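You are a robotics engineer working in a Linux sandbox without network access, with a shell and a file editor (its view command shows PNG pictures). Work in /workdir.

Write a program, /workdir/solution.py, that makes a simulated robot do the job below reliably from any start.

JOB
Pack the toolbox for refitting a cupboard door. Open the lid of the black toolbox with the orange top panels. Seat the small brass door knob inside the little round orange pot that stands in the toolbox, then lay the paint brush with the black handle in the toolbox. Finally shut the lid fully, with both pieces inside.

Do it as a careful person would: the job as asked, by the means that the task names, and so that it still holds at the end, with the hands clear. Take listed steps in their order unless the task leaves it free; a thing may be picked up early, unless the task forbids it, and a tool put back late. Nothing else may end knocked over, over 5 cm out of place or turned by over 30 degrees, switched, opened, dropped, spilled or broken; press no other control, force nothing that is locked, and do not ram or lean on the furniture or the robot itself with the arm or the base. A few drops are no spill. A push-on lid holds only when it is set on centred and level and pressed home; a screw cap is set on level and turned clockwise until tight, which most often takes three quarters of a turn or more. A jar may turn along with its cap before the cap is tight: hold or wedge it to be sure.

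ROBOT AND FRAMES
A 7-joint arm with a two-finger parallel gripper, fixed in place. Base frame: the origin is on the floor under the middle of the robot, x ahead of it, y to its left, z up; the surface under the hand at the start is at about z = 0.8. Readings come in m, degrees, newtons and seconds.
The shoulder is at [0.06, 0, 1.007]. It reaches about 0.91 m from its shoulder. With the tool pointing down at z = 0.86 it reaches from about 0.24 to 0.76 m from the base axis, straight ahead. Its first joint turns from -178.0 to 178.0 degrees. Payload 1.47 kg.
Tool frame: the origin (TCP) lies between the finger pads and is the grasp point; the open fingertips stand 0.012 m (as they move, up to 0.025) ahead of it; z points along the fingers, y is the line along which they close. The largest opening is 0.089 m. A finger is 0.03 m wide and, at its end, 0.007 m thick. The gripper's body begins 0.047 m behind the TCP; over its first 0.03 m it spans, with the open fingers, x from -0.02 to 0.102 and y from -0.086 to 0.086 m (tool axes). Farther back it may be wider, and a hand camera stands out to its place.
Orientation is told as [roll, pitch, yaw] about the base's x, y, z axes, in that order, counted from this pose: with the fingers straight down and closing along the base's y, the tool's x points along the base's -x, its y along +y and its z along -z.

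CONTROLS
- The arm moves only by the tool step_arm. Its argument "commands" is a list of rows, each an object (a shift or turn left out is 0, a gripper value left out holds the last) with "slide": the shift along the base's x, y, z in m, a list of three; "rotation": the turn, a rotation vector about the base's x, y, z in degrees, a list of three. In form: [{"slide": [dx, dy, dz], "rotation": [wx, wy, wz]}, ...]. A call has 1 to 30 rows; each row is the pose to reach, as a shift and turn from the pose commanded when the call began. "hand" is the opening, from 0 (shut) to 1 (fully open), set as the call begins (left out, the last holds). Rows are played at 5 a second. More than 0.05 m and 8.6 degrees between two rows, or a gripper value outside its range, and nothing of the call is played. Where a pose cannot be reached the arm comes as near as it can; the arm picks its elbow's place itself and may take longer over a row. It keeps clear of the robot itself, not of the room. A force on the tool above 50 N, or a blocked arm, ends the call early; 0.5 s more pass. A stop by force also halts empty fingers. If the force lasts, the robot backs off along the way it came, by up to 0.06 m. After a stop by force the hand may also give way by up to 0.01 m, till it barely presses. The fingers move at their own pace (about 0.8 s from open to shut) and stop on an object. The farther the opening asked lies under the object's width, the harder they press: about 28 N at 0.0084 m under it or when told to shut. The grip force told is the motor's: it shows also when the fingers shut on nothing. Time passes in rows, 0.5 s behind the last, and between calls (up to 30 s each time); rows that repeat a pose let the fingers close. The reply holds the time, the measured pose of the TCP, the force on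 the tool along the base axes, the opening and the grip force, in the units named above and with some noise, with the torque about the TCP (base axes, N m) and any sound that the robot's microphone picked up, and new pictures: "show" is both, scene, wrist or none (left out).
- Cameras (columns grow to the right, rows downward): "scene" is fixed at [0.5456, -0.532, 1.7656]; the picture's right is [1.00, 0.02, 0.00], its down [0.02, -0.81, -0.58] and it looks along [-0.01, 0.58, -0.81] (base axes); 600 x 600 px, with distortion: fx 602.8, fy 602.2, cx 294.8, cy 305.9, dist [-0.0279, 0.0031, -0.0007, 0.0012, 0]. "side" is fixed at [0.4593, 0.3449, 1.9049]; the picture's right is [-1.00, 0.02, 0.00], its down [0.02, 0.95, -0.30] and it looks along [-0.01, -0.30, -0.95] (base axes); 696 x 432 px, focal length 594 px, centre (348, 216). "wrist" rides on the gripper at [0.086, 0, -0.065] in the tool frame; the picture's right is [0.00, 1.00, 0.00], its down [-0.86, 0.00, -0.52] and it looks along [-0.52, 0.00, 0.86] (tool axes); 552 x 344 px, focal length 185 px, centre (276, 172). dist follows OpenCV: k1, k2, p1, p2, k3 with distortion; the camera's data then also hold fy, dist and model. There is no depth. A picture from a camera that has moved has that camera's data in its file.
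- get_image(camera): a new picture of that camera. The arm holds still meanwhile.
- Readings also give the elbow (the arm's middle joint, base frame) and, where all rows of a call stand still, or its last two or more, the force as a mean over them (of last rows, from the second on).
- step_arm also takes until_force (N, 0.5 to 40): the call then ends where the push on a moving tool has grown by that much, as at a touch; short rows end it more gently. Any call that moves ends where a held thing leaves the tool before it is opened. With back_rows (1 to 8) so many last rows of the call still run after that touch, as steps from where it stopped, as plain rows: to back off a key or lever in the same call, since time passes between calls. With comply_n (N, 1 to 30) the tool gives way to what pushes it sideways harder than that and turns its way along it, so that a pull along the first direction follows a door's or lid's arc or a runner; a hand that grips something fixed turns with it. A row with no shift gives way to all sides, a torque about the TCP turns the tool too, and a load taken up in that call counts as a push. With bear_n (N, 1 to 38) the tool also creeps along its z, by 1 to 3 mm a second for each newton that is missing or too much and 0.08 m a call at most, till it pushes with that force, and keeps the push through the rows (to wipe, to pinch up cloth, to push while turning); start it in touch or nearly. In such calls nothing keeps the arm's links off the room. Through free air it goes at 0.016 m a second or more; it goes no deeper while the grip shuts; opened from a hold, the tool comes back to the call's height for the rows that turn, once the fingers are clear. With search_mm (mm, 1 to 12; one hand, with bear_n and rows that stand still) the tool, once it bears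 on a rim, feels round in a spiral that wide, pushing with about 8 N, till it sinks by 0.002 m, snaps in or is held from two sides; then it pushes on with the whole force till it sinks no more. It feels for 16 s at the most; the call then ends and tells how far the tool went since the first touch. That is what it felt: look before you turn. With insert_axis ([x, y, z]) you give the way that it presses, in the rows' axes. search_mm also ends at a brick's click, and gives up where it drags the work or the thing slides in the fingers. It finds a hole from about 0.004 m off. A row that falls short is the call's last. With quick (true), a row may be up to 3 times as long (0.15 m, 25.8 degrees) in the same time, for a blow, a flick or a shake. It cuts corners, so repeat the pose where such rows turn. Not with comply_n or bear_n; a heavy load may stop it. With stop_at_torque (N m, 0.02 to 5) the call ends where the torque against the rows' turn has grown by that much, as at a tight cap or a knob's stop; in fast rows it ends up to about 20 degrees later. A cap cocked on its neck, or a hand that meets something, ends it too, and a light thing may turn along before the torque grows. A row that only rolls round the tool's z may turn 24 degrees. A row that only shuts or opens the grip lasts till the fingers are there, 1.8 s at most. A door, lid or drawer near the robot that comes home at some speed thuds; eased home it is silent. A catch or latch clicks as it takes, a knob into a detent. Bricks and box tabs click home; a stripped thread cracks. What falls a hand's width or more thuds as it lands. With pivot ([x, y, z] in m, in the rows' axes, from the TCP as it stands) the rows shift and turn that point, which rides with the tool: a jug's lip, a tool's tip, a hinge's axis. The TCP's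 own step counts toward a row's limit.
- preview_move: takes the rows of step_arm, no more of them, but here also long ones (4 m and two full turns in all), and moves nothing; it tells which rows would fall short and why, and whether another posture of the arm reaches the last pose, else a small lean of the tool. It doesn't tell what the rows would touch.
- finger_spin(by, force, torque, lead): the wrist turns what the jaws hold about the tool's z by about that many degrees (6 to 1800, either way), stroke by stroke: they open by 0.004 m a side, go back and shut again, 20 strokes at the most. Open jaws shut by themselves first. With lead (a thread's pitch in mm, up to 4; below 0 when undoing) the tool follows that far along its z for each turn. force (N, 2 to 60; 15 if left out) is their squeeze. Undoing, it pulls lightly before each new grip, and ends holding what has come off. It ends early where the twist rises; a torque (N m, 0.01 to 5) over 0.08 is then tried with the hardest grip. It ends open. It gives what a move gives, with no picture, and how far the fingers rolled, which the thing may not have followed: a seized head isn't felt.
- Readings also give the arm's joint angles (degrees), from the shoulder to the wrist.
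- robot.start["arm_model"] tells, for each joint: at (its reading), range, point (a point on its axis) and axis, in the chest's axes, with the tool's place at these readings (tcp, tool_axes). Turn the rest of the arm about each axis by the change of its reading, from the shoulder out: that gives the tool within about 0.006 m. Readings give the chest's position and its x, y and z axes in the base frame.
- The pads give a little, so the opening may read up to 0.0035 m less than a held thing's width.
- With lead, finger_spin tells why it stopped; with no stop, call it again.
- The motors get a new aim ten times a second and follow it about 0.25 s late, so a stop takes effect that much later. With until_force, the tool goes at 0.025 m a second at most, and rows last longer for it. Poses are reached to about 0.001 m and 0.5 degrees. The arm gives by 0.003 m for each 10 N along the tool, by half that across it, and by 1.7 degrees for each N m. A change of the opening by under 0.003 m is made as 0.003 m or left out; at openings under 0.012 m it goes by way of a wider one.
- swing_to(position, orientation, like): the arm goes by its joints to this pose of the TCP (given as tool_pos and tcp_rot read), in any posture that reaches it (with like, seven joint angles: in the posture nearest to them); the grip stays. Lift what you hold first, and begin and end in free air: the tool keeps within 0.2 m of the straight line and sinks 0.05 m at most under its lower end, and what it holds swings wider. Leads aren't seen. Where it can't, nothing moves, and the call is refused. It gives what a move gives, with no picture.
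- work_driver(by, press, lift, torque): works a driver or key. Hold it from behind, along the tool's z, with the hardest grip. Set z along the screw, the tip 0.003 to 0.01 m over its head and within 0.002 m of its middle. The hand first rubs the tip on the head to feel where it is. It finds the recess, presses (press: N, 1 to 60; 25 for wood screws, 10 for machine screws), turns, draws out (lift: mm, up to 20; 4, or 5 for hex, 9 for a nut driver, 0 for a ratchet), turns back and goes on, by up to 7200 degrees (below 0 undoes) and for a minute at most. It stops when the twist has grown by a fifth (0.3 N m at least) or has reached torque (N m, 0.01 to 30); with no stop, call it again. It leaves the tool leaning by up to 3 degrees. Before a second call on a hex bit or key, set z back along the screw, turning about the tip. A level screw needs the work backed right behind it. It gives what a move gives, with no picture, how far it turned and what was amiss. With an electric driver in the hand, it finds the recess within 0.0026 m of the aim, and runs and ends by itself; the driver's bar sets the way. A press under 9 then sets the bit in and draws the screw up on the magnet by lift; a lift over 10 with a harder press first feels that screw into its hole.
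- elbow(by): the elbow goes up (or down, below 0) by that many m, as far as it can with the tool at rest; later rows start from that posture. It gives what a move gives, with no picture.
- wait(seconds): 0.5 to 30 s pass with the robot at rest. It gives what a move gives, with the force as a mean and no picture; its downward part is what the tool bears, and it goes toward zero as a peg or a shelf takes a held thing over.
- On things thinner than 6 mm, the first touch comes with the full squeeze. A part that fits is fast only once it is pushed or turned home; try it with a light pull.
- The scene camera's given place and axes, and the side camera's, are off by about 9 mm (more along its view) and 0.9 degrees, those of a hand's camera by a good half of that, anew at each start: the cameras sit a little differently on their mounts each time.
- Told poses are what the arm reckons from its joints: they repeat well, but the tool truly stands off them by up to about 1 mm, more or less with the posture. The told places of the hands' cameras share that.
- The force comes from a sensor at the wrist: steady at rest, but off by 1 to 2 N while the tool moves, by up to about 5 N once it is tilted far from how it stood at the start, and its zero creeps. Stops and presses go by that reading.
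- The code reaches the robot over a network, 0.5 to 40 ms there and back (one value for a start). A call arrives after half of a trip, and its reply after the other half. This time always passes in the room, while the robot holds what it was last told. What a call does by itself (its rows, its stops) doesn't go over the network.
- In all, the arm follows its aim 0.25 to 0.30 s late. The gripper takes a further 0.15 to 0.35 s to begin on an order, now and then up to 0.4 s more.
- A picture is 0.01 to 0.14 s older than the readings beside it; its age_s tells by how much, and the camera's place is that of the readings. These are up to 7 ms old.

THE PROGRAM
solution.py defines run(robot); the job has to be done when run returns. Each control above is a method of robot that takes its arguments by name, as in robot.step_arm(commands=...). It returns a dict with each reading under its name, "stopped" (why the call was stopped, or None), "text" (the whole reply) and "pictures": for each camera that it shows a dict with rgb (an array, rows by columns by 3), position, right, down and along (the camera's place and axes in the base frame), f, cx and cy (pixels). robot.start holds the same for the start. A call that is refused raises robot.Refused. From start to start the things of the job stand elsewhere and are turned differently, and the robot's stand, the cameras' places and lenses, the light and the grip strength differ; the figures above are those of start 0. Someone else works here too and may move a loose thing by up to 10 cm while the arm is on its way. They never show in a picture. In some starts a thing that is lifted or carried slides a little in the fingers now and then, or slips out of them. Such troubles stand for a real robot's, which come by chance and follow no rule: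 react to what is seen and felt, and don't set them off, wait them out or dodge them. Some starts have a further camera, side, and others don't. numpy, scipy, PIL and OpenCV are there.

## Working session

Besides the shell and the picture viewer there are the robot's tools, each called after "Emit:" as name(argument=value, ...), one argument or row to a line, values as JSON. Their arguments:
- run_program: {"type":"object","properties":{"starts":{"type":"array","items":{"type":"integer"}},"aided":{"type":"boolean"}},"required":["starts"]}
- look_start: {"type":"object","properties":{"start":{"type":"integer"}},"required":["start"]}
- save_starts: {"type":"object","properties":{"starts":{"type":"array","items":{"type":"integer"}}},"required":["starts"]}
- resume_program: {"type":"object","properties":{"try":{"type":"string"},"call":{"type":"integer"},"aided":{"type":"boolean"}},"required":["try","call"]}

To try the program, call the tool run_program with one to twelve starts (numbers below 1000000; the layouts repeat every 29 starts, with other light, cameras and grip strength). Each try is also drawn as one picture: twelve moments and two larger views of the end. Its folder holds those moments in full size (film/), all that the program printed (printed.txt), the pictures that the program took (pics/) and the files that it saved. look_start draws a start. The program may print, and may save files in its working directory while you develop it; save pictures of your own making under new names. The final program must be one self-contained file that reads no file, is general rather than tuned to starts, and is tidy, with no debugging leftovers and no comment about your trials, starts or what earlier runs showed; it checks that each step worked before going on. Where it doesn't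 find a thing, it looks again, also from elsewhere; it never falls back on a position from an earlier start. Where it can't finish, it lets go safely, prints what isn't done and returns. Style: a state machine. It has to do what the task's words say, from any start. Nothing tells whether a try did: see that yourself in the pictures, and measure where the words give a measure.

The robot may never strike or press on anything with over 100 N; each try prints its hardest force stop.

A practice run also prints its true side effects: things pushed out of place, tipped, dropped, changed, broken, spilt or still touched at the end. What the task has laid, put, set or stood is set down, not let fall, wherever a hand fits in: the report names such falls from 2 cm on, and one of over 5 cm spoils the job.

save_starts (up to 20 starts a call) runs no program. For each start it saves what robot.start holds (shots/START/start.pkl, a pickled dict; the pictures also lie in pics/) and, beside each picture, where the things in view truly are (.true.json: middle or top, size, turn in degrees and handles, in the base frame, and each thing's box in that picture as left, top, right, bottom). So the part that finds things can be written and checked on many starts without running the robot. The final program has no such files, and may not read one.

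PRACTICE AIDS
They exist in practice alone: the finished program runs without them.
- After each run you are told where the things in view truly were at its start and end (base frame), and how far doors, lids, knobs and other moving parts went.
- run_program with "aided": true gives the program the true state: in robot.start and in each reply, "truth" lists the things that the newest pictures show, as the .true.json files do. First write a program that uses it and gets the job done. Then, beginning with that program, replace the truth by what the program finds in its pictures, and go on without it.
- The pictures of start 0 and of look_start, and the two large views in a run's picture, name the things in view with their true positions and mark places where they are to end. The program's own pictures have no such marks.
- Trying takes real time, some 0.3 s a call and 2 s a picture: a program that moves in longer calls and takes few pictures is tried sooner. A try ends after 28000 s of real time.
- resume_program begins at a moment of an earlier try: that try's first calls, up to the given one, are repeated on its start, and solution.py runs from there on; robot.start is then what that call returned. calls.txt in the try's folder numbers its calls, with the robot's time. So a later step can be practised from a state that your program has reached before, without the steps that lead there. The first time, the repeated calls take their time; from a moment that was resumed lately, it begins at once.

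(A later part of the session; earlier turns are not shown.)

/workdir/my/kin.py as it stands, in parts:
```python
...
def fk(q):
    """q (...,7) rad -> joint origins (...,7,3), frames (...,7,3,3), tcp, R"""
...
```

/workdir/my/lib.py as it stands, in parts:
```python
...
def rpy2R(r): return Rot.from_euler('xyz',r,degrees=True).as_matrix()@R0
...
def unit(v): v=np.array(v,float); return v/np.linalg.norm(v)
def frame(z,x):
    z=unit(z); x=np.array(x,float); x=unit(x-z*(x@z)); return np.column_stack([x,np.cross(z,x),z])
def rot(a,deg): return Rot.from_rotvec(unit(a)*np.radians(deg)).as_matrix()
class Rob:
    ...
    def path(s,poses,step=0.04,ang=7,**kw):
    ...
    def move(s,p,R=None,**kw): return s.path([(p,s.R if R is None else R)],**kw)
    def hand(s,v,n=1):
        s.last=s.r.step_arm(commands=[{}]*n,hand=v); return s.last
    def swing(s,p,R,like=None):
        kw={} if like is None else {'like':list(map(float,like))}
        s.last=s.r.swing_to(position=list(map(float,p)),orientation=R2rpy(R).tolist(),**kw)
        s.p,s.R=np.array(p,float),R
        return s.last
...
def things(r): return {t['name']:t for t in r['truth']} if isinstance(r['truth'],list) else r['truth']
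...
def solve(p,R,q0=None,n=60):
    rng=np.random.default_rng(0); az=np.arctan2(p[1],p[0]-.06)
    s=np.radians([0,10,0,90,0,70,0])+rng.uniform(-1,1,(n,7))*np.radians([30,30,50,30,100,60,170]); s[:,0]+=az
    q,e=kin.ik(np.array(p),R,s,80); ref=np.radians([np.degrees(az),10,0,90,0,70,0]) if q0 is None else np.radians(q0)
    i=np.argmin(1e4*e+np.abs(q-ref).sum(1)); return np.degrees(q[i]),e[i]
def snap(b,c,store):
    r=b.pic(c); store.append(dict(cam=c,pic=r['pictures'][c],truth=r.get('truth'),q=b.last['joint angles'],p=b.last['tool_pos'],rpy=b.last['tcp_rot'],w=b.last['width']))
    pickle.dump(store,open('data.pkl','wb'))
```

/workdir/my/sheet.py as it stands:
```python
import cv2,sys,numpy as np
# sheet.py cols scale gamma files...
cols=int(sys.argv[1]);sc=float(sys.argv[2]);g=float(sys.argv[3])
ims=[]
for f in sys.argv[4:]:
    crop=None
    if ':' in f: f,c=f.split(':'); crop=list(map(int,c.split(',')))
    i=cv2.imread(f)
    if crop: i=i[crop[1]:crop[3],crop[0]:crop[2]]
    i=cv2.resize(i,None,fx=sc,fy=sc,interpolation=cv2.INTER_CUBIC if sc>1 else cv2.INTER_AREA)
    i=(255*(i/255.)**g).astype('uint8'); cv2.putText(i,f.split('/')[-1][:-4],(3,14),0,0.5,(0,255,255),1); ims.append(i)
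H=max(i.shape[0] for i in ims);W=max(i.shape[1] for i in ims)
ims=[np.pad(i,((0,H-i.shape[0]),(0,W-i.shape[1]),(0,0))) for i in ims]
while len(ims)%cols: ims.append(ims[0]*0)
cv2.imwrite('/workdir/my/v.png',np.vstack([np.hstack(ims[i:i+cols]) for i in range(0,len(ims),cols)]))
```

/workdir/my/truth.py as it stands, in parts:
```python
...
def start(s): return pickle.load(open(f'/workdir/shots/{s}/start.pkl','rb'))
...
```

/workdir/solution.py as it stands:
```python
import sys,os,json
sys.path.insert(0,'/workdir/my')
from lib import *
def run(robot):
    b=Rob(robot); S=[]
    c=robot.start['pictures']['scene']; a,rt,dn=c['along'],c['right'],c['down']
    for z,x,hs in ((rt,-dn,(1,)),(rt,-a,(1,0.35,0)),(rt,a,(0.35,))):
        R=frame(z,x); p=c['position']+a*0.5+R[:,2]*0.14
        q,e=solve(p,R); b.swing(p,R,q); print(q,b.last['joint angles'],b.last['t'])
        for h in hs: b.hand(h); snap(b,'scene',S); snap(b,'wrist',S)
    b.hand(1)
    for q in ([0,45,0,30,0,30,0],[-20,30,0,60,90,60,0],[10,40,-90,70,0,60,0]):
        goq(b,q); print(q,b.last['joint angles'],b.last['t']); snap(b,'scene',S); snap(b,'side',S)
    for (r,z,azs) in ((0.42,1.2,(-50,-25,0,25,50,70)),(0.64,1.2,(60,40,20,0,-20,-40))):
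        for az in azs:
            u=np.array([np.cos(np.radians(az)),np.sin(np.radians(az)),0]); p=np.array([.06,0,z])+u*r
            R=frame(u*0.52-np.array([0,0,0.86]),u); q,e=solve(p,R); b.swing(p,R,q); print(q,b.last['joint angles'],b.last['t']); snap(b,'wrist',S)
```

Emit:
run_program(
  starts=[17],
  aided=true,
)

```text
start 17: the program crashed; ended at 0 s after 1 calls; force stops 0; side effects: none; picture: runs/008_start17/film.png
truly, at the start (base frame, m): toolbox lid middle [0.495, 0.003, 0.935], turned to -0.0 degrees (shut 0.0, open 105.0); cupboard knob middle [0.814, 0.458, 0.817], turned 165.0 degrees; paint brush middle [0.459, 0.345, 0.808], turned -178.0 degrees; toolbox middle [0.495, 0.003, 0.857], turned -97.0 degrees
truly, at the end (base frame, m): toolbox lid middle [0.495, 0.003, 0.935], turned to -0.0 degrees (shut 0.0, open 105.0); cupboard knob middle [0.814, 0.458, 0.817], turned 165.0 degrees; paint brush middle [0.459, 0.345, 0.808], turned -178.0 degrees; toolbox middle [0.495, 0.003, 0.857], turned -97.0 degrees
truly, parts that move: toolbox lid turns from 0 (shut) to 105 (open) degrees: -0 at the start, -0 to -0 on the way, -0 at the end
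Traceback (most recent call last):
  File "solution.py", line 9, in run
    q,e=solve(p,R); b.swing(p,R,q); print(q,b.last['joint angles'],b.last['t'])
                    ~~~~~~~^^^^^^^
  File "/workdir/my/lib.py", line 38, in swing
    s.last=s.r.swing_to(position=list(map(float,p)),orientation=R2rpy(R).tolist(),**kw)
           ~~~~~~~~~~~~^^^^^^^^^^^^^^^^^^^^^^^^^^^^^^^^^^^^^^^^^^^^^^^^^^^^^^^^^^^^^^^^
Refused: it found no way there; nothing moved
```

```bash
cd /workdir && cat >> my/lib.py <<'E'
def goq(b,qd,mx=50):
    q0=np.array(b.last['joint angles']); qd=np.array(qd,float); n=int(np.ceil(np.abs(qd-q0).max()/mx))
    for i in range(1,n+1):
        q=q0+(qd-q0)*i/n; _,_,p,R=kin.fk(np.radians(q)); t=b.last['t']; d=np.abs(q-b.last['joint angles']).max()
        try: b.swing(p,R,q)
        except b.r.Refused as e: print('refused',q,e); continue
        print('dq %.0f dt %.1f err %.1f'%(d,b.last['t']-t,np.abs(q-b.last['joint angles']).max()),b.last['stopped'] or '',end='; ')
    return b.last
E
sed -i "s/b.swing(p,R,q); print(q,b.last\['joint angles'\],b.last\['t'\])/goq(b,q)/; s/; print(q,b.last\['joint angles'\],b.last\['t'\])//" solution.py; cd my; python3 -c "
from lib import *; from truth import *
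c=start(17)['pictures']['scene']; a,rt,dn=c['along'],c['right'],c['down']
for z,x in ((rt,-dn),(rt,-a),(rt,a)):
    R=frame(z,x); p=c['position']+a*0.5+R[:,2]*0.14; print(p,solve(p,R))
"
```

```text
[ 0.5696 -0.1845  1.3798] (array([ -7.3455, -10.1122, -30.59  ,  98.9624, -94.7645, -32.803 ,  36.2014]), np.float64(6.335113831602786e-14))
[ 0.5696 -0.1845  1.3798] (array([ 32.7022, -31.2727, -40.2217, 121.248 ,  12.0846,  -7.0469,   5.0455]), np.float64(4.915802589669162e-14))
[ 0.5696 -0.1845  1.3798] (array([-19.3823, -21.4216,   0.8793, 111.1311,  89.1514,  13.8442, 127.8385]), np.float64(4.923885603986133e-14))
```

Emit:
run_program(
  starts=[17],
  aided=true,
)

```text
start 17: the program ran to its end; ended at 58 s after 64 calls; force stops 0; side effects: none; picture: runs/009_start17/film.png
truly, at the start (base frame, m): toolbox lid middle [0.495, 0.003, 0.935], turned to -0.0 degrees (shut 0.0, open 105.0); cupboard knob middle [0.814, 0.458, 0.817], turned 165.0 degrees; paint brush middle [0.459, 0.345, 0.808], turned -178.0 degrees; toolbox middle [0.495, 0.003, 0.857], turned -97.0 degrees
truly, at the end (base frame, m): toolbox lid middle [0.495, 0.003, 0.935], turned to -0.0 degrees (shut 0.0, open 105.0); cupboard knob middle [0.814, 0.458, 0.817], turned 165.0 degrees; paint brush middle [0.459, 0.345, 0.808], turned -178.0 degrees; toolbox middle [0.495, 0.003, 0.857], turned -97.0 degrees
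truly, parts that move: toolbox lid turns from 0 (shut) to 105 (open) degrees: -0 at the start, -0 to -0 on the way, -0 at the end; ultrasonic bath start button slides from 0 (shut) to 4 (open) mm: -0 at the start, -0 to -0 on the way, -0 at the end
dq 44 dt 1.7 err 1.9 ; dq 44 dt 1.7 err 0.3 ; dq 43 dt 1.6 err 1.6 ; dq 43 dt 1.6 err 0.5 ; dq 36 dt 1.4 err 1.6 ; dq 36 dt 1.5 err 1.0 ; dq 36 dt 1.4 err 2.9 ; dq 42 dt 1.6 err 2.1 ; dq 43 dt 1.6 err 0.5 ; dq 42 dt 1.5 err 0.9 ; dq 43 dt 1.5 err 3.9 ; dq 43 dt 1.8 err 0.4 ; dq 42 dt 1.6 err 2.5 ; dq 44 dt 1.8 err 0.5 ; dq 44 dt 1.6 err 0.4 ; dq 45 dt 2.5 err 2.4 ; dq 47 dt 2.4 err 2.1 ; dq 45 dt 2.5 err 0.3 ; dq 45 dt 1.6 err 1.3 ; dq 24 dt 1.4 err 0.5 ; dq 25 dt 1.5 err 0.2 ; dq 25 dt 1.4 err 0.9 ; dq 26 dt 2.0 err 1.2 ; dq 21 dt 1.3 err 0.8 ; dq 43 dt 1.8 err 2.7 ; dq 22 dt 1.9 err 0.6 ; dq 20 dt 1.4 err 0.4 ; dq 20 dt 1.1 err 1.0 ; dq 21 dt 2.0 err 0.3 ; dq 20 dt 2.0 err 0.5 ;
```

```bash
cd /workdir/my && cat >> lib.py <<'E'
def project(c,P):
    d=np.asarray(P)-c['position']; z=d@c['along']; x=d@c['right']/z; y=d@c['down']/z
    if 'dist' in c:
        k1,k2,p1,p2,k3=c['dist']; r=x*x+y*y; g=1+k1*r+k2*r*r+k3*r**3
        x,y=x*g+2*p1*x*y+p2*(r+2*x*x),y*g+p1*(r+2*y*y)+2*p2*x*y
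    return np.stack([c['cx']+c['f']*x,c['cy']+c.get('fy',c['f'])*y],-1)
def ortho(c,o,u,v,ur,vr,res=0.0005,grid=0.02,g=0.6):
    U,V=np.meshgrid(np.arange(ur[0],ur[1],res),np.arange(vr[0],vr[1],res))
    m=project(c,o+U[...,None]*u+V[...,None]*v).astype('float32')
    im=cv2.remap(c['rgb'],m[...,0],m[...,1],cv2.INTER_CUBIC); im=(255*(im/255.)**g).astype('uint8')[...,::-1].copy()
    if grid:
        ov=im.copy()
        for k in range(int(np.ceil(ur[0]/grid)),int(ur[1]/grid)+1):
            x=int(round((k*grid-ur[0])/res)); cv2.line(ov,(x,0),(x,9999),(0,0,255) if k==0 else (0,255,0),1); cv2.putText(im,'%g'%round(k*grid*100,1),(x+1,10),0,0.35,(0,0,255),1)
        for k in range(int(np.ceil(vr[0]/grid)),int(vr[1]/grid)+1):
            y=int(round((k*grid-vr[0])/res)); cv2.line(ov,(0,y),(9999,y),(0,0,255) if k==0 else (0,255,0),1); cv2.putText(im,'%g'%round(k*grid*100,1),(0,y-1),0,0.35,(0,0,255),1)
        im=cv2.addWeighted(im,0.75,ov,0.25,0)
    return im
E
python3 -c "
from lib import *
S=pickle.load(open('../runs/009_start17/data.pkl','rb'))
sc=[s for s in S if s['cam']=='scene']; ims=[]
for k,s in enumerate(sc[:5]):
    R=rpy2R(s['rpy']); p=np.array(s['p'])
    if k==3: continue
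    ims.append(ortho(s['pic'],p,R[:,2],R[:,0] if k==0 else R[:,1],(-0.32,0.05),(-0.115,0.125)))
cv2.imwrite('v.png',np.vstack([np.hstack(ims[:2]),np.hstack(ims[2:])]))
"
```

```text
(no output)
```

View /workdir/my/v.png

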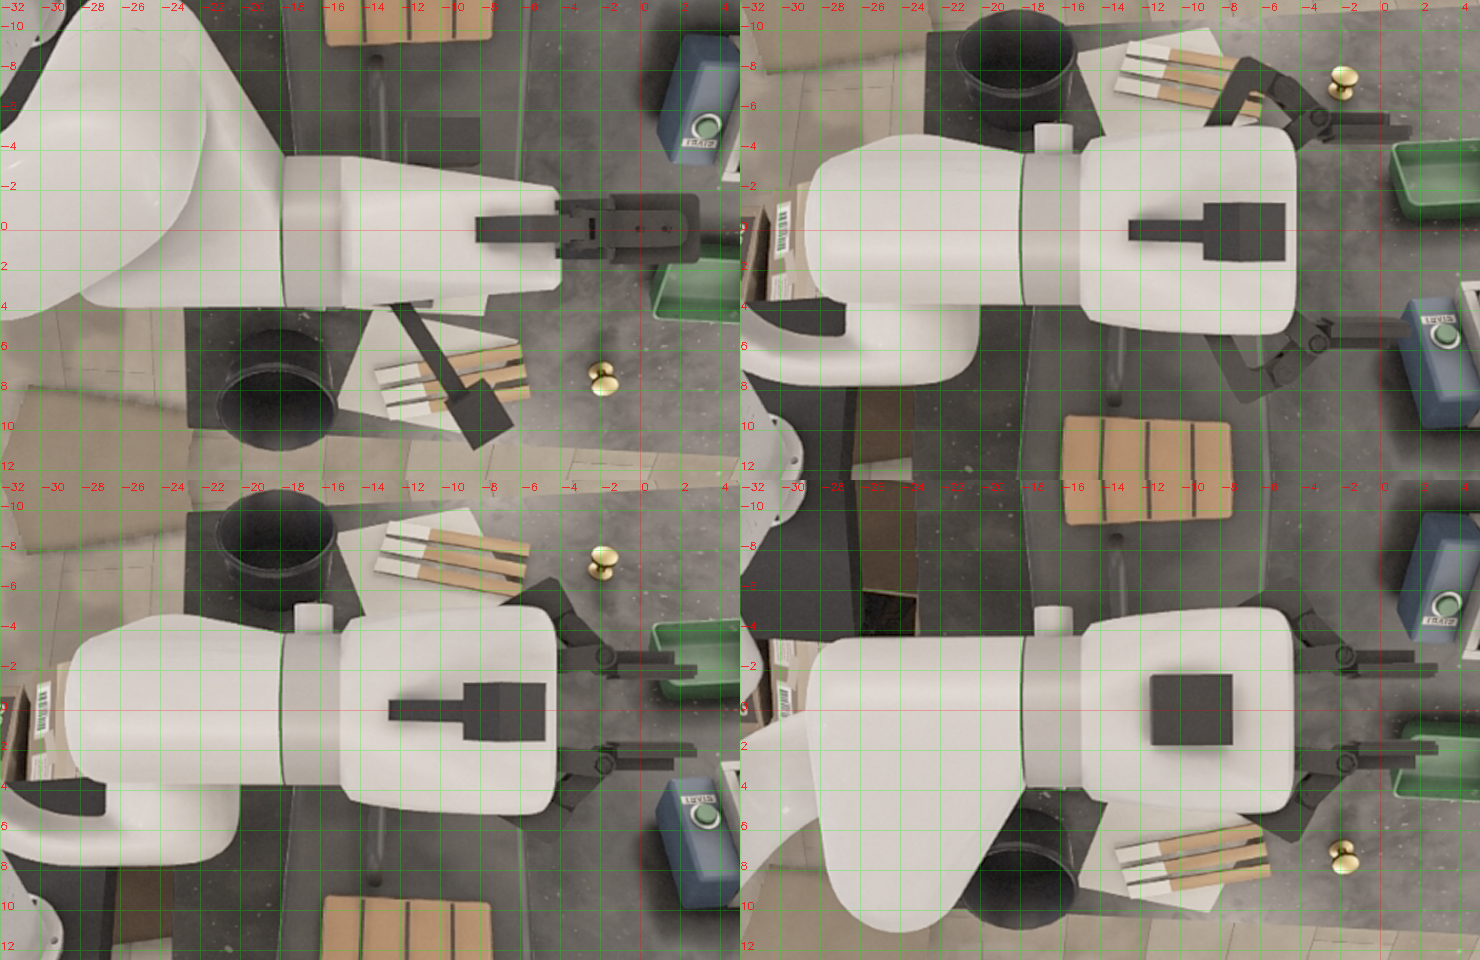

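```bash
cd /workdir/my && cat > armov.py <<'E'
from lib import *
# link, x,y,z, r
SP=[(0,0,0,-.05,.065),(0,0,0,0,.065),
(1,0,.07,0,.058),(1,0,.06,.07,.058),(1,0,.02,.13,.055),(1,0,0,.19,.05),
(2,0,0,-.06,.052),(2,.0525,0,0,.052),
(3,0,.065,0,.052),(3,-.04,.06,.05,.052),(3,-.0775,.03,.09,.05),(3,-.0775,0,.13,.048),(3,-.0775,0,.18,.046),
(4,0,.0,-.12,.042),(4,0,.04,-.07,.035),(4,0,.05,0,.042),
(5,0,0,0,.046),(5,-.04,0,0,.046),(5,-.076,0,0,.046),(5,-.045,0,.03,.044),(5,-.076,0,.05,.042),(5,-.076,0,.09,.042)]
if __name__=='__main__':
    S=pickle.load(open('../runs/009_start17/data.pkl','rb'))
    L=[s for s in S if s['cam']!='wrist']; ims=[]
    for s in [L[i] for i in (0,4,5,6,8,10)]:
        c=s['pic']; im=c['rgb'][...,::-1].copy(); P,F,t,R=kin.fk(np.radians(s['q']))
        for l,x,y,z,r in SP:
            p=P[l]+F[l]@[x,y,z]; uv=project(c,p); d=(p-c['position'])@c['along']
            if d>0.1: cv2.circle(im,tuple(int(v) for v in uv),int(r*c['f']/d),[(0,0,255),(0,160,0),(255,0,0),(0,140,255),(255,0,255),(160,160,0)][l],1)
        ims.append(cv2.resize(im,(int(im.shape[1]*432/im.shape[0]),432)))
    cv2.imwrite('v.png',np.vstack([np.hstack([ims[i],ims[i+3]]) for i in range(3)]))
E
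python3 armov.py
```

```text
(no output)
```

View /workdir/my/v.png

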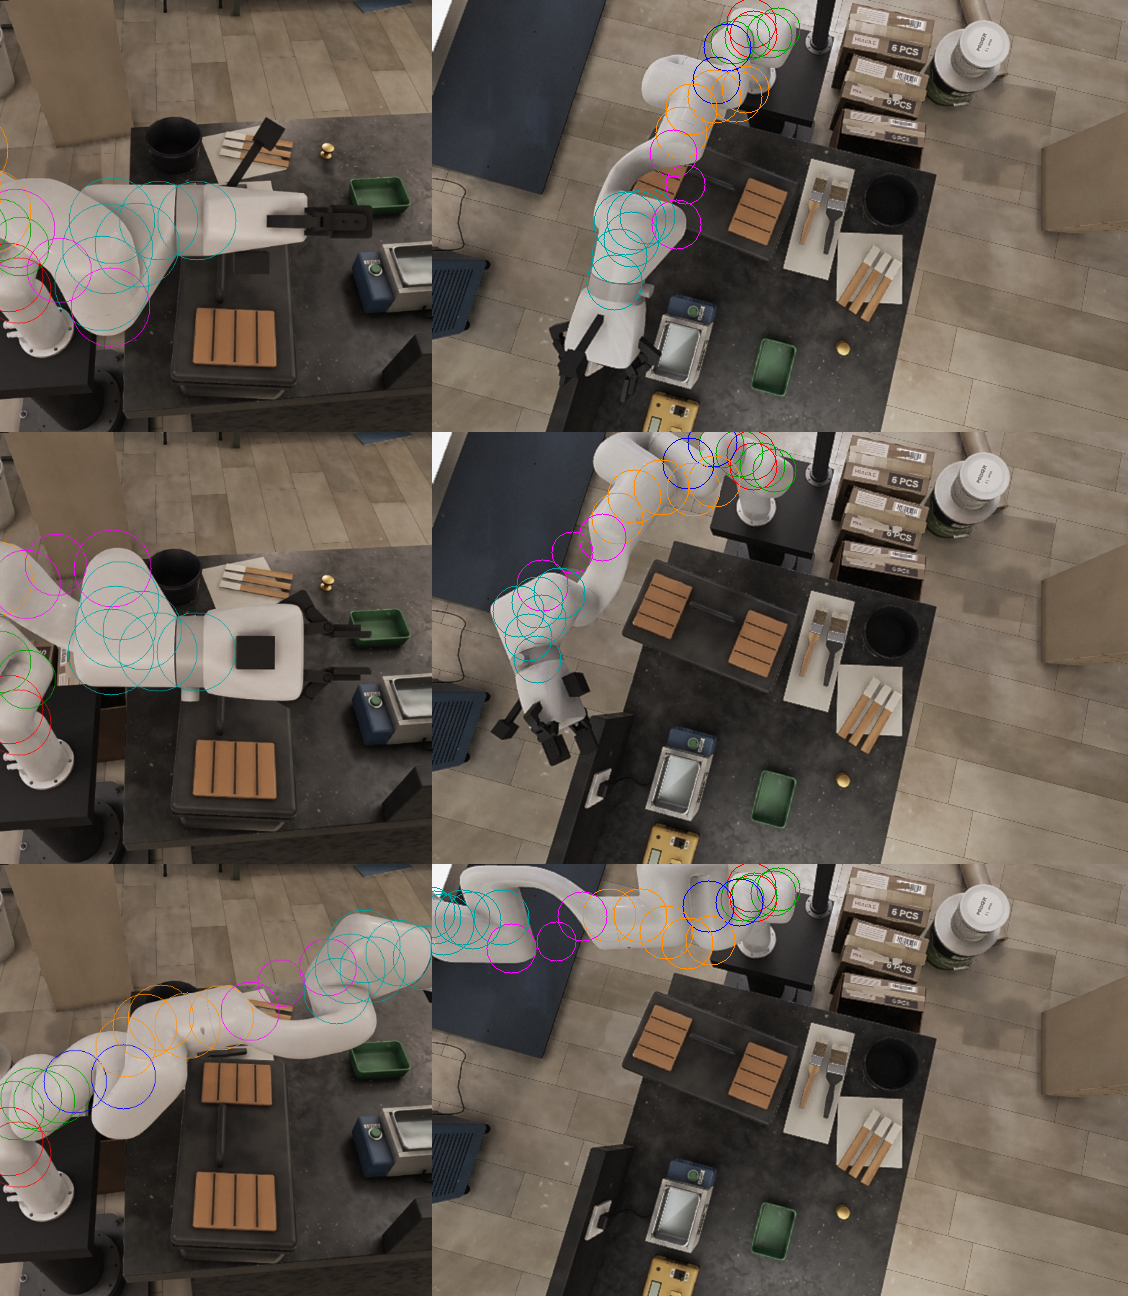

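```bash
cd /workdir/my && python3 - <<'E'
s=open('armov.py').read()
a=s.index('SP=[');b=s.index("if __name__")
s=s[:a]+'''SP=[(0,0,0,-.05,.065),(0,0,0,0,.065),
(1,0,.06,0,.06),(1,0,.06,.07,.058),(1,0,.02,.13,.055),(1,0,0,.19,.052),
(2,0,0,-.06,.052),(2,.0525,0,0,.054),
(3,0,-.07,0,.054),(3,-.04,-.07,.045,.052),(3,-.0775,-.045,.085,.052),(3,-.0775,0,.1,.05),(3,-.0775,0,.15,.048),(3,-.0775,0,.19,.046),
(4,0,-.01,-.125,.04),(4,0,-.04,-.09,.034),(4,0,-.055,-.05,.036),(4,0,-.045,0,.048),
(5,0,0,0,.048),(5,0,.035,0,.05),(5,-.04,.01,0,.048),(5,-.076,0,0,.046),(5,-.035,.015,.035,.046),(5,-.076,0,.05,.042),(5,-.076,0,.09,.042)]
'''+s[b:]
s=s.replace("(0,4,5,6,8,10)","(5,7,9,6,8,10)")
open('armov.py','w').write(s)
E
python3 armov.py; cp v.png v2.png; python3 sheet.py 3 0.8 0.7 $(ls ../runs/009_start17/pics/*wrist.png | tail -12 | sed -n '1p;3p;5p;8p;10p;11p')
```

```text
(no output)
```

View /workdir/my/v2.png

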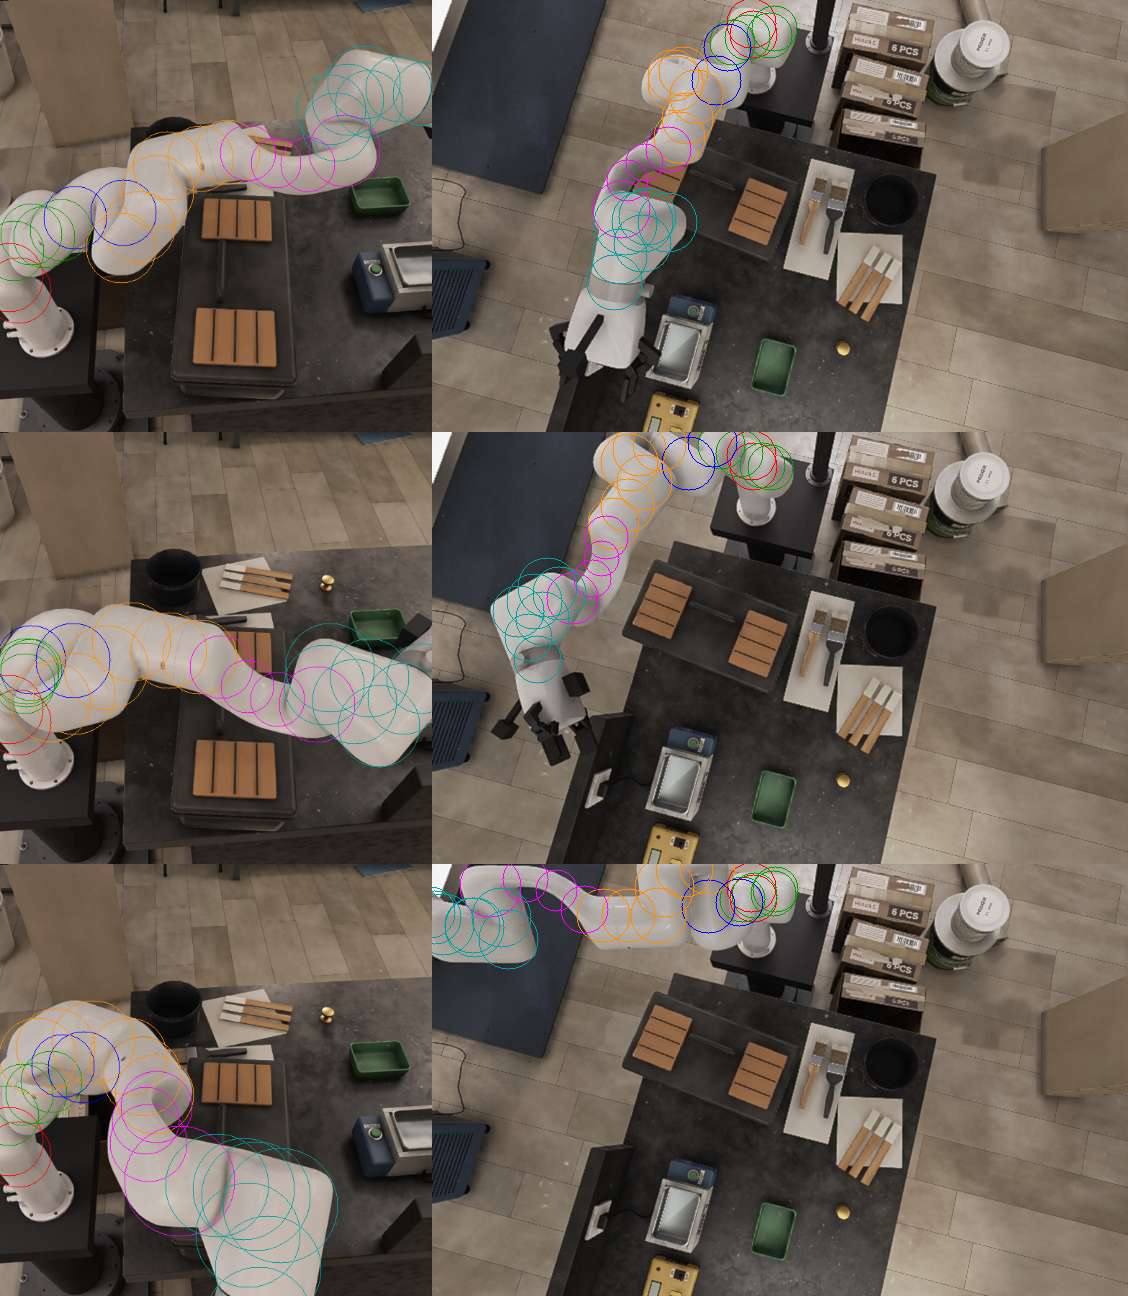

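View /workdir/my/v.png

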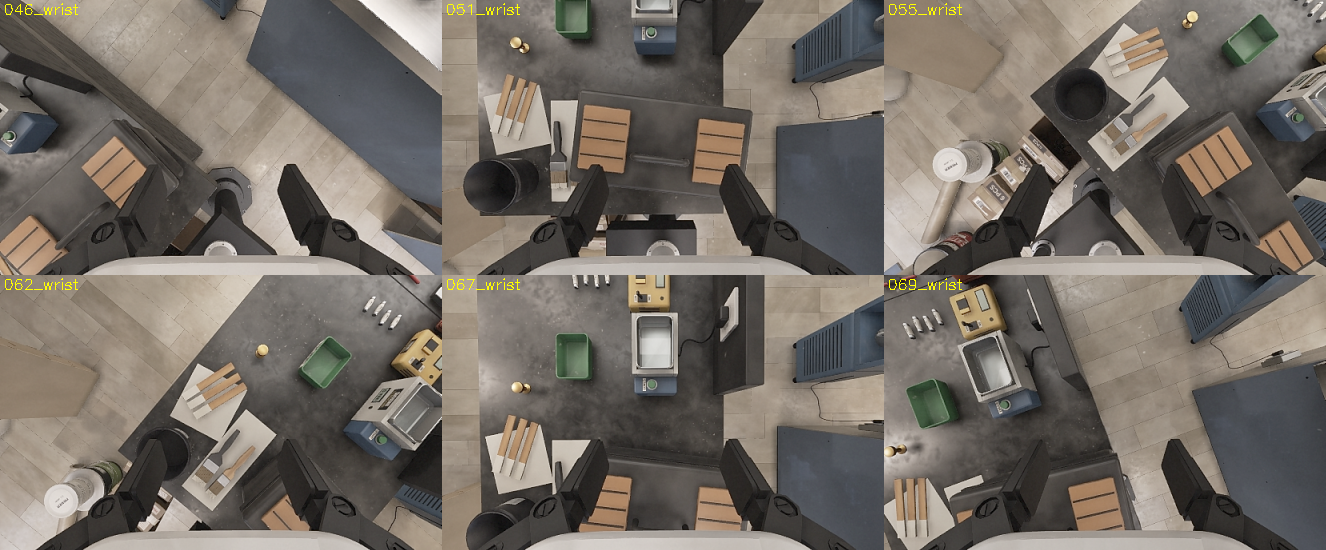

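```bash
cd /workdir/my && cat >> lib.py <<'E'
import json,glob
def loadpic(f):
    c={k:(np.array(v) if isinstance(v,list) else v) for k,v in json.load(open(f[:-4]+'.json')).items()}
    c['rgb']=cv2.imread(f)[...,::-1].copy(); return c
def boxaxes(yaw):
    y=np.radians(yaw); X=np.array([np.cos(y),np.sin(y),0]); return X,np.array([-X[1],X[0],0]),np.array([0,0,1.])
E
python3 -c "
from lib import *
X,Y,Z=boxaxes(-97.0); o=np.array([.495,.003,0])
P=[loadpic('../runs/003_start17/pics/%s_wrist.png'%k) for k in ('002','007','009','011')]
print([p['position'] for p in P])
a=[ortho(p,o+Z*0.955,X,Y,(-.24,.24),(-.13,.13),res=0.0006) for p in P[:2]]
b=[ortho(p,o-Y*yy,X,-Z,(-.24,.24),(-1.0,-.79),res=0.0006,g=0.45) for p,yy in ((P[2],0.03),(P[3],0.113))]
cv2.imwrite('v.png',np.vstack([np.hstack(a),np.hstack(b)]))
"
```

```text
[array([0.4756, 0.0921, 1.1931]), array([0.5016, 0.0023, 1.1226]), array([0.26  , 0.0313, 1.1427]), array([0.2405, 0.0334, 1.0128])]
```

View /workdir/my/v.png

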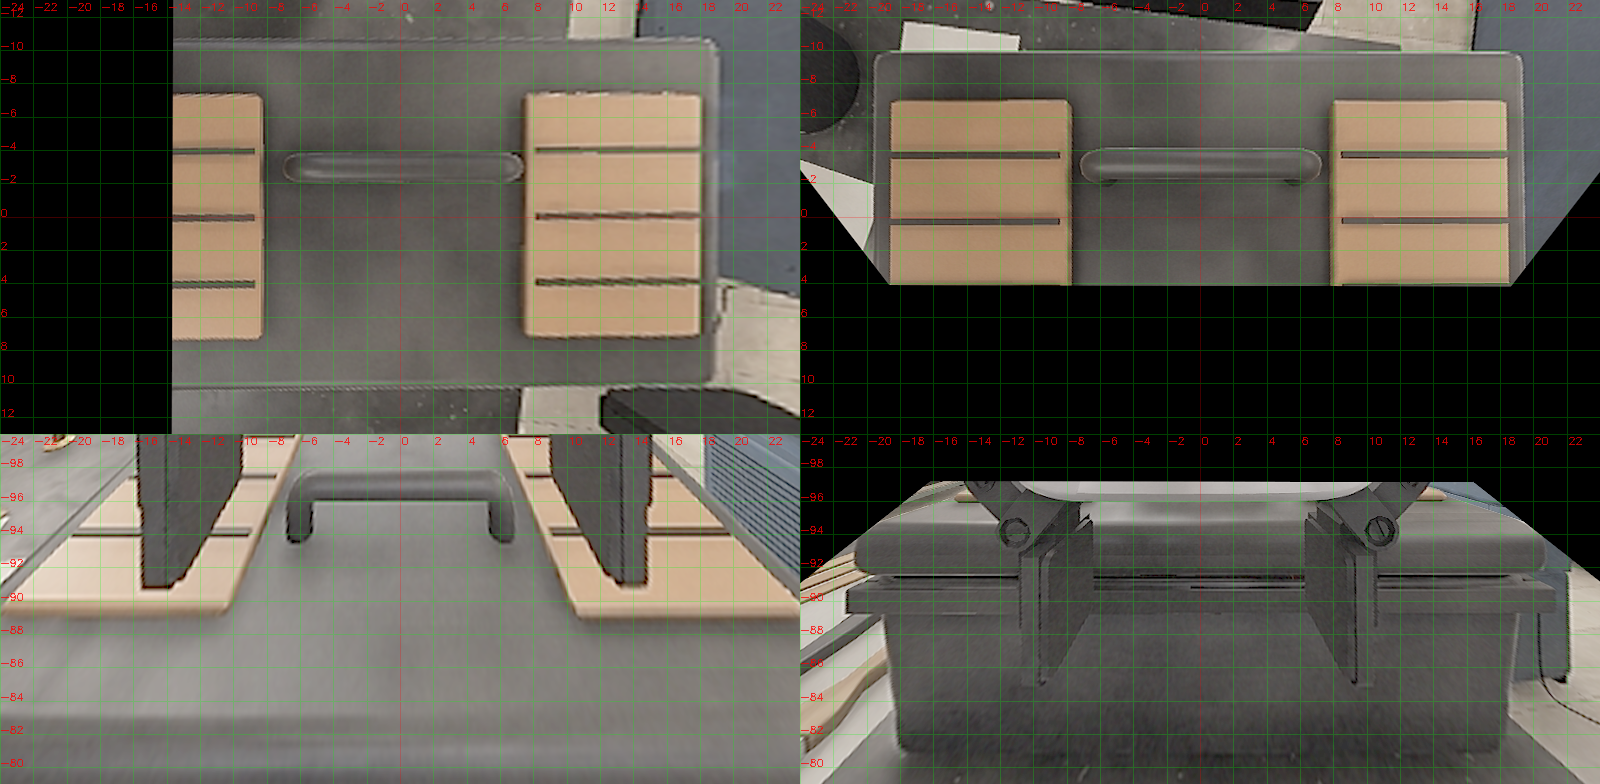

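```bash
cd /workdir/my && cat > fit0.py <<'E'
from lib import *
from scipy.optimize import least_squares
from scipy.ndimage import map_coordinates
def corr(c,m):
    A=np.column_stack([c['right'],c['down'],c['along']]); u,_,v=np.linalg.svd(A); A=u@v; d=dict(c); d['position']=c['position']+A@m[:3]
    B=A@Rot.from_rotvec(m[3:]).as_matrix(); d['right'],d['down'],d['along']=B.T; return d
def segs(g,eye):
    x0,x1,hy,zt,zb,sy,zs=g; out=[]
    for s in (1,-1):
        for y in (-sy,0,sy): out.append(([s*(x0+.012),y,zs],[s*(x1-.012),y,zs],None))
        for t in (1,-1):
            z=zb if eye[1]*t>hy else zt; out.append(([s*(x0+.012),t*hy,z],[s*(x1-.012),t*hy,z],[0,t,0]))
        for x,n in ((x0,-s),(x1,s)):
            z=zb if (eye[0]-s*x)*n>0 else zt
            for ya,yb in ((-hy+.01,-sy-.008),(-sy+.008,-.008),(.008,sy-.008),(sy+.008,hy-.01)): out.append(([s*x,ya,z],[s*x,yb,z],[n,0,0]))
    return out
def pts(g,pose,c):
    X,Y,Z=boxaxes(pose[2]); A=np.column_stack([X,Y,Z]); o=np.array([pose[0],pose[1],0.8])
    P=[];T=[];N=[]
    for a,b,n in segs(g,A.T@(c['position']-o)):
        a,b=np.array(a),np.array(b); k=6 if abs(a[0]-b[0])>0 else 2
        for t in (np.arange(k)+.5)/k: P.append(a+(b-a)*t); T.append(unit(b-a)); N.append(n or [0,0,0])
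    return o+np.array(P)@A.T,np.array(T)@A.T,np.array(N)@A.T
def measure(g,pose,c,rad):
    P,T,N=pts(g,pose,c); uv=project(c,P); t=project(c,P+T*1e-3)-uv; t/=np.linalg.norm(t,axis=1)[:,None]; n=np.c_[-t[:,1],t[:,0]]
    sg=np.sign(((project(c,P+N*1e-3)-uv)*n).sum(1)); stripe=sg==0; n*=np.where(stripe,1,sg)[:,None]
    s=np.arange(-rad-3,rad+3.01,0.25); G=uv[:,None]+s[None,:,None]*n[:,None]
    im=c['rgb'].astype(float); R=sum(map_coordinates(im[...,0],(G+k*t[:,None])[...,::-1].transpose(2,0,1),order=1) for k in (-1,0,1))/3
    from scipy.ndimage import gaussian_filter1d as gf
    E=np.where(stripe[:,None],gf(R,6,order=2,axis=1)*12,-gf(R,3,order=1,axis=1)); E[:,:12]=E[:,-12:]=0
    i=E.argmax(1); r=np.arange(len(i)); a,b,d=E[r,i-1],E[r,i],E[r,np.minimum(i+1,len(s)-1)]; off=s[i]+0.125*(a-d)/np.minimum(a-2*b+d,-1e-9)
    ok=(b>3)&(uv[:,0]>8)&(uv[:,0]<544)&(uv[:,1]>8)&((uv[:,1]<195)|((uv[:,1]<300)&(abs(uv[:,0]-276)<55)))&((P-c['position'])@c['along']>0.05)&(abs(off)<rad-.3)
    return ok,uv+off[:,None]*n,n
if __name__=='__main__':
    sets=[[loadpic('../runs/003_start17/pics/%s_wrist.png'%k) for k in ('002','004','007','009','018')]+[loadpic(f) for f in sorted(glob.glob('../runs/009_start17/pics/*wrist.png'))[-12:]]]
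    V=sets[0]; x=np.r_[.495,.003,-97,np.zeros(6),.083,.193,.076,.143,.136,.04,.143,0,0]
    def cam(c,x): d=corr(c,x[3:9]); d['f']=c['f']*(1+x[16]); d['cx']=c['cx']-0.5; d['cy']=c['cy']-0.5; return d
    for rad in (8,5,3,2,2):
        M=[measure(x[9:16],x,cam(c,x),rad) for c in V]
        def res(x):
            r=[]
            for c,(ok,uv,n) in zip(V,M):
                d=cam(c,x); r.append(((project(d,pts(x[9:16],x,d)[0])-uv)*n).sum(1)[ok])
            return np.concatenate(r+[x[16:]*1000])
        o=least_squares(res,x,loss='cauchy',f_scale=0.3*rad/2,x_scale=np.r_[1,1,100,np.ones(15)]*1e-3,max_nfev=15); x=o.x; print(x,len(o.fun),np.median(abs(o.fun)))
    pickle.dump(x,open('x17.pkl','wb'))
E
time python3 fit0.py
```

```text
[  0.4959   0.0019 -97.2373  -0.0013   0.0021  -0.0033  -0.0079   0.005    0.0048   0.0808   0.1895   0.0746   0.1553   0.1557   0.04     0.1591   0.0003   0.    ] 475 0.1419221307203542
[  0.496    0.0019 -97.2254  -0.0011   0.0017  -0.0027  -0.0091   0.0044   0.0049   0.0808   0.1896   0.0746   0.1546   0.1556   0.04     0.1586   0.       0.    ] 465 0.12739800723716072
[  0.496    0.0018 -97.231   -0.0011   0.0015  -0.0026  -0.0095   0.0045   0.0049   0.0808   0.1896   0.0746   0.1544   0.1553   0.04     0.1586   0.       0.    ] 461 0.11915849360208731
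[  0.496    0.0018 -97.2326  -0.0011   0.0014  -0.0025  -0.0098   0.0046   0.005    0.0809   0.1895   0.0746   0.1543   0.1551   0.04     0.1586   0.       0.    ] 439 0.10646223979363713
[  0.496    0.0018 -97.232   -0.0011   0.0014  -0.0025  -0.0098   0.0046   0.005    0.0809   0.1895   0.0746   0.1543   0.1551   0.04     0.1586   0.       0.    ] 439 0.10429466732870979
real	0m8.289s
user	0m8.363s
sys	0m0.080s
```

```bash
cd /workdir && cat > solution.py <<'E'
import sys,os,json
sys.path.insert(0,'/workdir/my')
from lib import *
def run(robot):
    b=Rob(robot); T=things(robot.start); L=T['toolbox lid']; B=T['toolbox']; S=[]
    h=np.array(L['handles'][0]); pv=np.array(L['pivot']); X,Y,up=boxaxes(B['yaw']); ax=-X
    def go(p,R):
        q,e=solve(p,R,b.last['joint angles']); 
        if e>1e-3: print('unreach',p); return False
        goq(b,q); return True
    def view(eye,at,xd):
        al=unit(at-eye); C=frame(al,xd); R=C@rot([0,1,0],31.1)
        if go(eye-R@[.086,0,-.065],R): snap(b,'wrist',S)
    c=np.array(B['centre']); c[2]=0.955
    for d,xd in (((0,0,.33),X),((-.05,-.12,.28),X),((-.05,.12,.28),X),((-.05,0,.28),Y),((-.05,0,.28),-Y),((-.15,0,.25),X)):
        view(c+X*d[0]+Y*d[1]+up*d[2],c,xd)
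    k=np.array(T['cupboard knob']['centre']); p=np.array(T['paint brush']['centre']); p[2]=.8
    for d in ((0,0,.22),(-.1,0,.2),(0.03,-.08,.2)): view(p+d,p,[1,0,0])
    view(p+(0,0,.4),p,[1,0,0])
    u=unit([k[0]-.06,k[1],0])
    for d in ((-.1,.2),(-.15,.16),(-.2,.4)): view(k+u*d[0]+up*d[1],k,u)
    R=frame(-up,X); go(h+up*0.15,R)
    b.hand(0.45); b.move(h); b.hand(0)
    b.path([(pv+rot(ax,a)@(h-pv),rot(ax,a*.6)@R) for a in range(5,105,5)]); b.hand(.4); b.move(b.p-b.R[:,2]*0.06); snap(b,'wrist',S)
    b.move(b.p+up*0.22); c[2]=0.82
    for d,xd in (((0,-.03,.45),X),((0.05,-.03,.3),X),((0.17,-.03,.25),X),((-.05,-.15,.35),X),((-.1,-.03,.3),X)):
        view(c+X*d[0]+Y*d[1]+up*d[2],c+X*d[0]*.7,xd)
    snap(b,'side',S)
E
```

```text
(no output)
```

Emit:
run_program(
  starts=[60],
  aided=true,
)

```text
start 60: the program ran to its end; ended at 75 s after 67 calls; force stops 0; side effects: none; picture: runs/010_start60/film.png
truly, at the start (base frame, m): toolbox lid middle [0.545, -0.107, 0.935], turned to -0.0 degrees (shut 0.0, open 105.0); cupboard knob middle [0.741, 0.47, 0.817], turned -3.0 degrees; paint brush middle [0.459, 0.345, 0.808], turned -178.0 degrees; toolbox middle [0.545, -0.107, 0.857], turned -4.0 degrees
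truly, at the end (base frame, m): toolbox lid middle [0.564, 0.053, 1.022], turned to 105.0 degrees (shut 0.0, open 105.0); cupboard knob middle [0.741, 0.47, 0.817], turned -3.0 degrees; back box middle [0.67, -0.054, 0.837], turned 104.0 degrees; paint brush middle [0.459, 0.345, 0.808], turned -178.0 degrees; toolbox middle [0.55, -0.108, 0.857], turned -5.0 degrees; cross screwdriver middle [0.633, -0.121, 0.821], turned -23.0 degrees
truly, parts that move: toolbox lid turns from 0 (shut) to 105 (open) degrees: -0 at the start, -0 to 105 on the way, 105 at the end; ultrasonic bath start button slides from 0 (shut) to 4 (open) mm: -0 at the start, -0 to -0 on the way, -0 at the end
dq 38 dt 1.6 err 0.2 ; dq 39 dt 1.5 err 0.8 ; dq 39 dt 1.5 err 0.5 ; dq 39 dt 1.4 err 0.4 ; dq 27 dt 1.4 err 0.3 ; refused [-30.4423 -43.0601   8.8609 134.9796  30.8214  47.9739 -31.9203] it found no way there; nothing moved
refused [-50.8846 -56.7203  41.3219 140.5593  30.6427  43.0479 -29.4407] it found no way there; nothing moved
dq 44 dt 1.7 err 0.5 ; dq 44 dt 1.6 err 4.3 ; dq 46 dt 1.7 err 4.5 ; dq 46 dt 1.6 err 8.0 ; dq 46 dt 1.7 err 10.2 ; dq 45 dt 1.6 err 1.3 ; dq 46 dt 1.6 err 2.3 ; dq 36 dt 1.5 err 0.7 ; dq 36 dt 1.5 err 0.9 ; dq 36 dt 1.4 err 2.5 ; dq 45 dt 1.7 err 1.2 ; dq 45 dt 2.4 err 5.3 ; dq 25 dt 2.1 err 4.0 ; dq 25 dt 1.2 err 7.6 ; dq 41 dt 1.6 err 7.0 ; dq 40 dt 1.7 err 1.4 ; dq 27 dt 1.3 err 1.5 ; dq 27 dt 1.3 err 2.3 ; dq 42 dt 2.4 err 0.7 ; dq 42 dt 1.7 err 3.4 ; dq 33 dt 2.2 err 0.7 ; dq 27 dt 1.3 err 1.8 ; dq 27 dt 1.3 err 6.9 ; dq 46 dt 2.5 err 9.5 ; dq 46 dt 1.6 err 0.9 ; dq 48 dt 1.8 err 4.3 ; dq 48 dt 1.9 err 3.0 ; dq 23 dt 1.2 err 3.1 ; dq 28 dt 1.4 err 1.6 ; dq 29 dt 1.3 err 0.4 ; dq 25 dt 1.3 err 0.6 ; dq 25 dt 1.2 err 0.7 ; dq 33 dt 1.5 err 0.6 ;
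```

```bash
cd /workdir/my && cat > m1.py <<'E'
from fit0 import *
S=pickle.load(open('../runs/010_start60/data.pkl','rb')); V=[s['pic'] for s in S]
g=[0.0809,0.1895,0.0746,0.155,0.155,0.04,0.1586]; x=np.r_[.545,-.107,-4,np.zeros(6)]
def cam(c,x): d=corr(c,x[3:9]); d['cx']=c['cx']-0.5; d['cy']=c['cy']-0.5; return d
for rad in (8,5,3,2):
    M=[measure(g,x,cam(c,x),rad) for c in V[:6]]
    def res(x): return np.concatenate([((project(cam(c,x),pts(g,x,cam(c,x))[0])-uv)*n).sum(1)[ok] for c,(ok,uv,n) in zip(V,M)])
    o=least_squares(res,x,loss='cauchy',f_scale=0.15*rad,x_scale=np.r_[1,1,100,np.ones(6)]*1e-3,max_nfev=15); x=o.x
print(x,np.median(abs(o.fun)),len(V))
C=[cam(c,x) for c in V[:-1]]; pickle.dump((x,C),open('c60.pkl','wb'))
E
python3 m1.py; python3 -c "
from lib import *
x,C=pickle.load(open('c60.pkl','rb')); X,Y,Z=boxaxes(-178); o=np.array([.459,.345,0.81]); k=np.array([.741,.47,0]); u=unit([.681,.47,0]); v=np.cross(u,Z)
a=ortho(C[6],o,X,Y,(-.13,.13),(-.04,.1),res=0.0004,grid=0.01,g=0.8)
b=ortho(C[11],k,v,-Z,(-.035,.035),(-.86,-.79),res=0.0002,grid=0.01,g=0.8)
x17=pickle.load(open('x17.pkl','rb')); from fit0 import corr
X,Y,Z=boxaxes(x17[2]); o=np.array([x17[0],x17[1],0]); p=corr(loadpic('../runs/003_start17/pics/009_wrist.png'),x17[3:9]); p['cx']-=.5;p['cy']-=.5
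d=ortho(p,o-Y*.03,X,-Z,(-.1,.1),(-1.0,-.93),res=0.0004,grid=0.01,g=0.6)
p=corr(loadpic('../runs/003_start17/pics/011_wrist.png'),x17[3:9]); p['cx']-=.5;p['cy']-=.5
e=ortho(p,o-Y*.11,X,-Z,(.04,.24),(-.96,-.89),res=0.0004,grid=0.01,g=0.45)
cv2.imwrite('v2.png',np.vstack([np.hstack([a[:350,:650],b[:350,:350]]),np.hstack([d[:175,:500],e[:175,:500]])]))
"; python3 sheet.py 3 0.9 0.6 $(ls ../runs/010_start60/pics/*wrist.png | tail -6)
```

```text
[ 0.5463 -0.107  -4.3283 -0.0029  0.0012 -0.0041  0.0113  0.0053  0.0027] 0.14898371731722584 20
```

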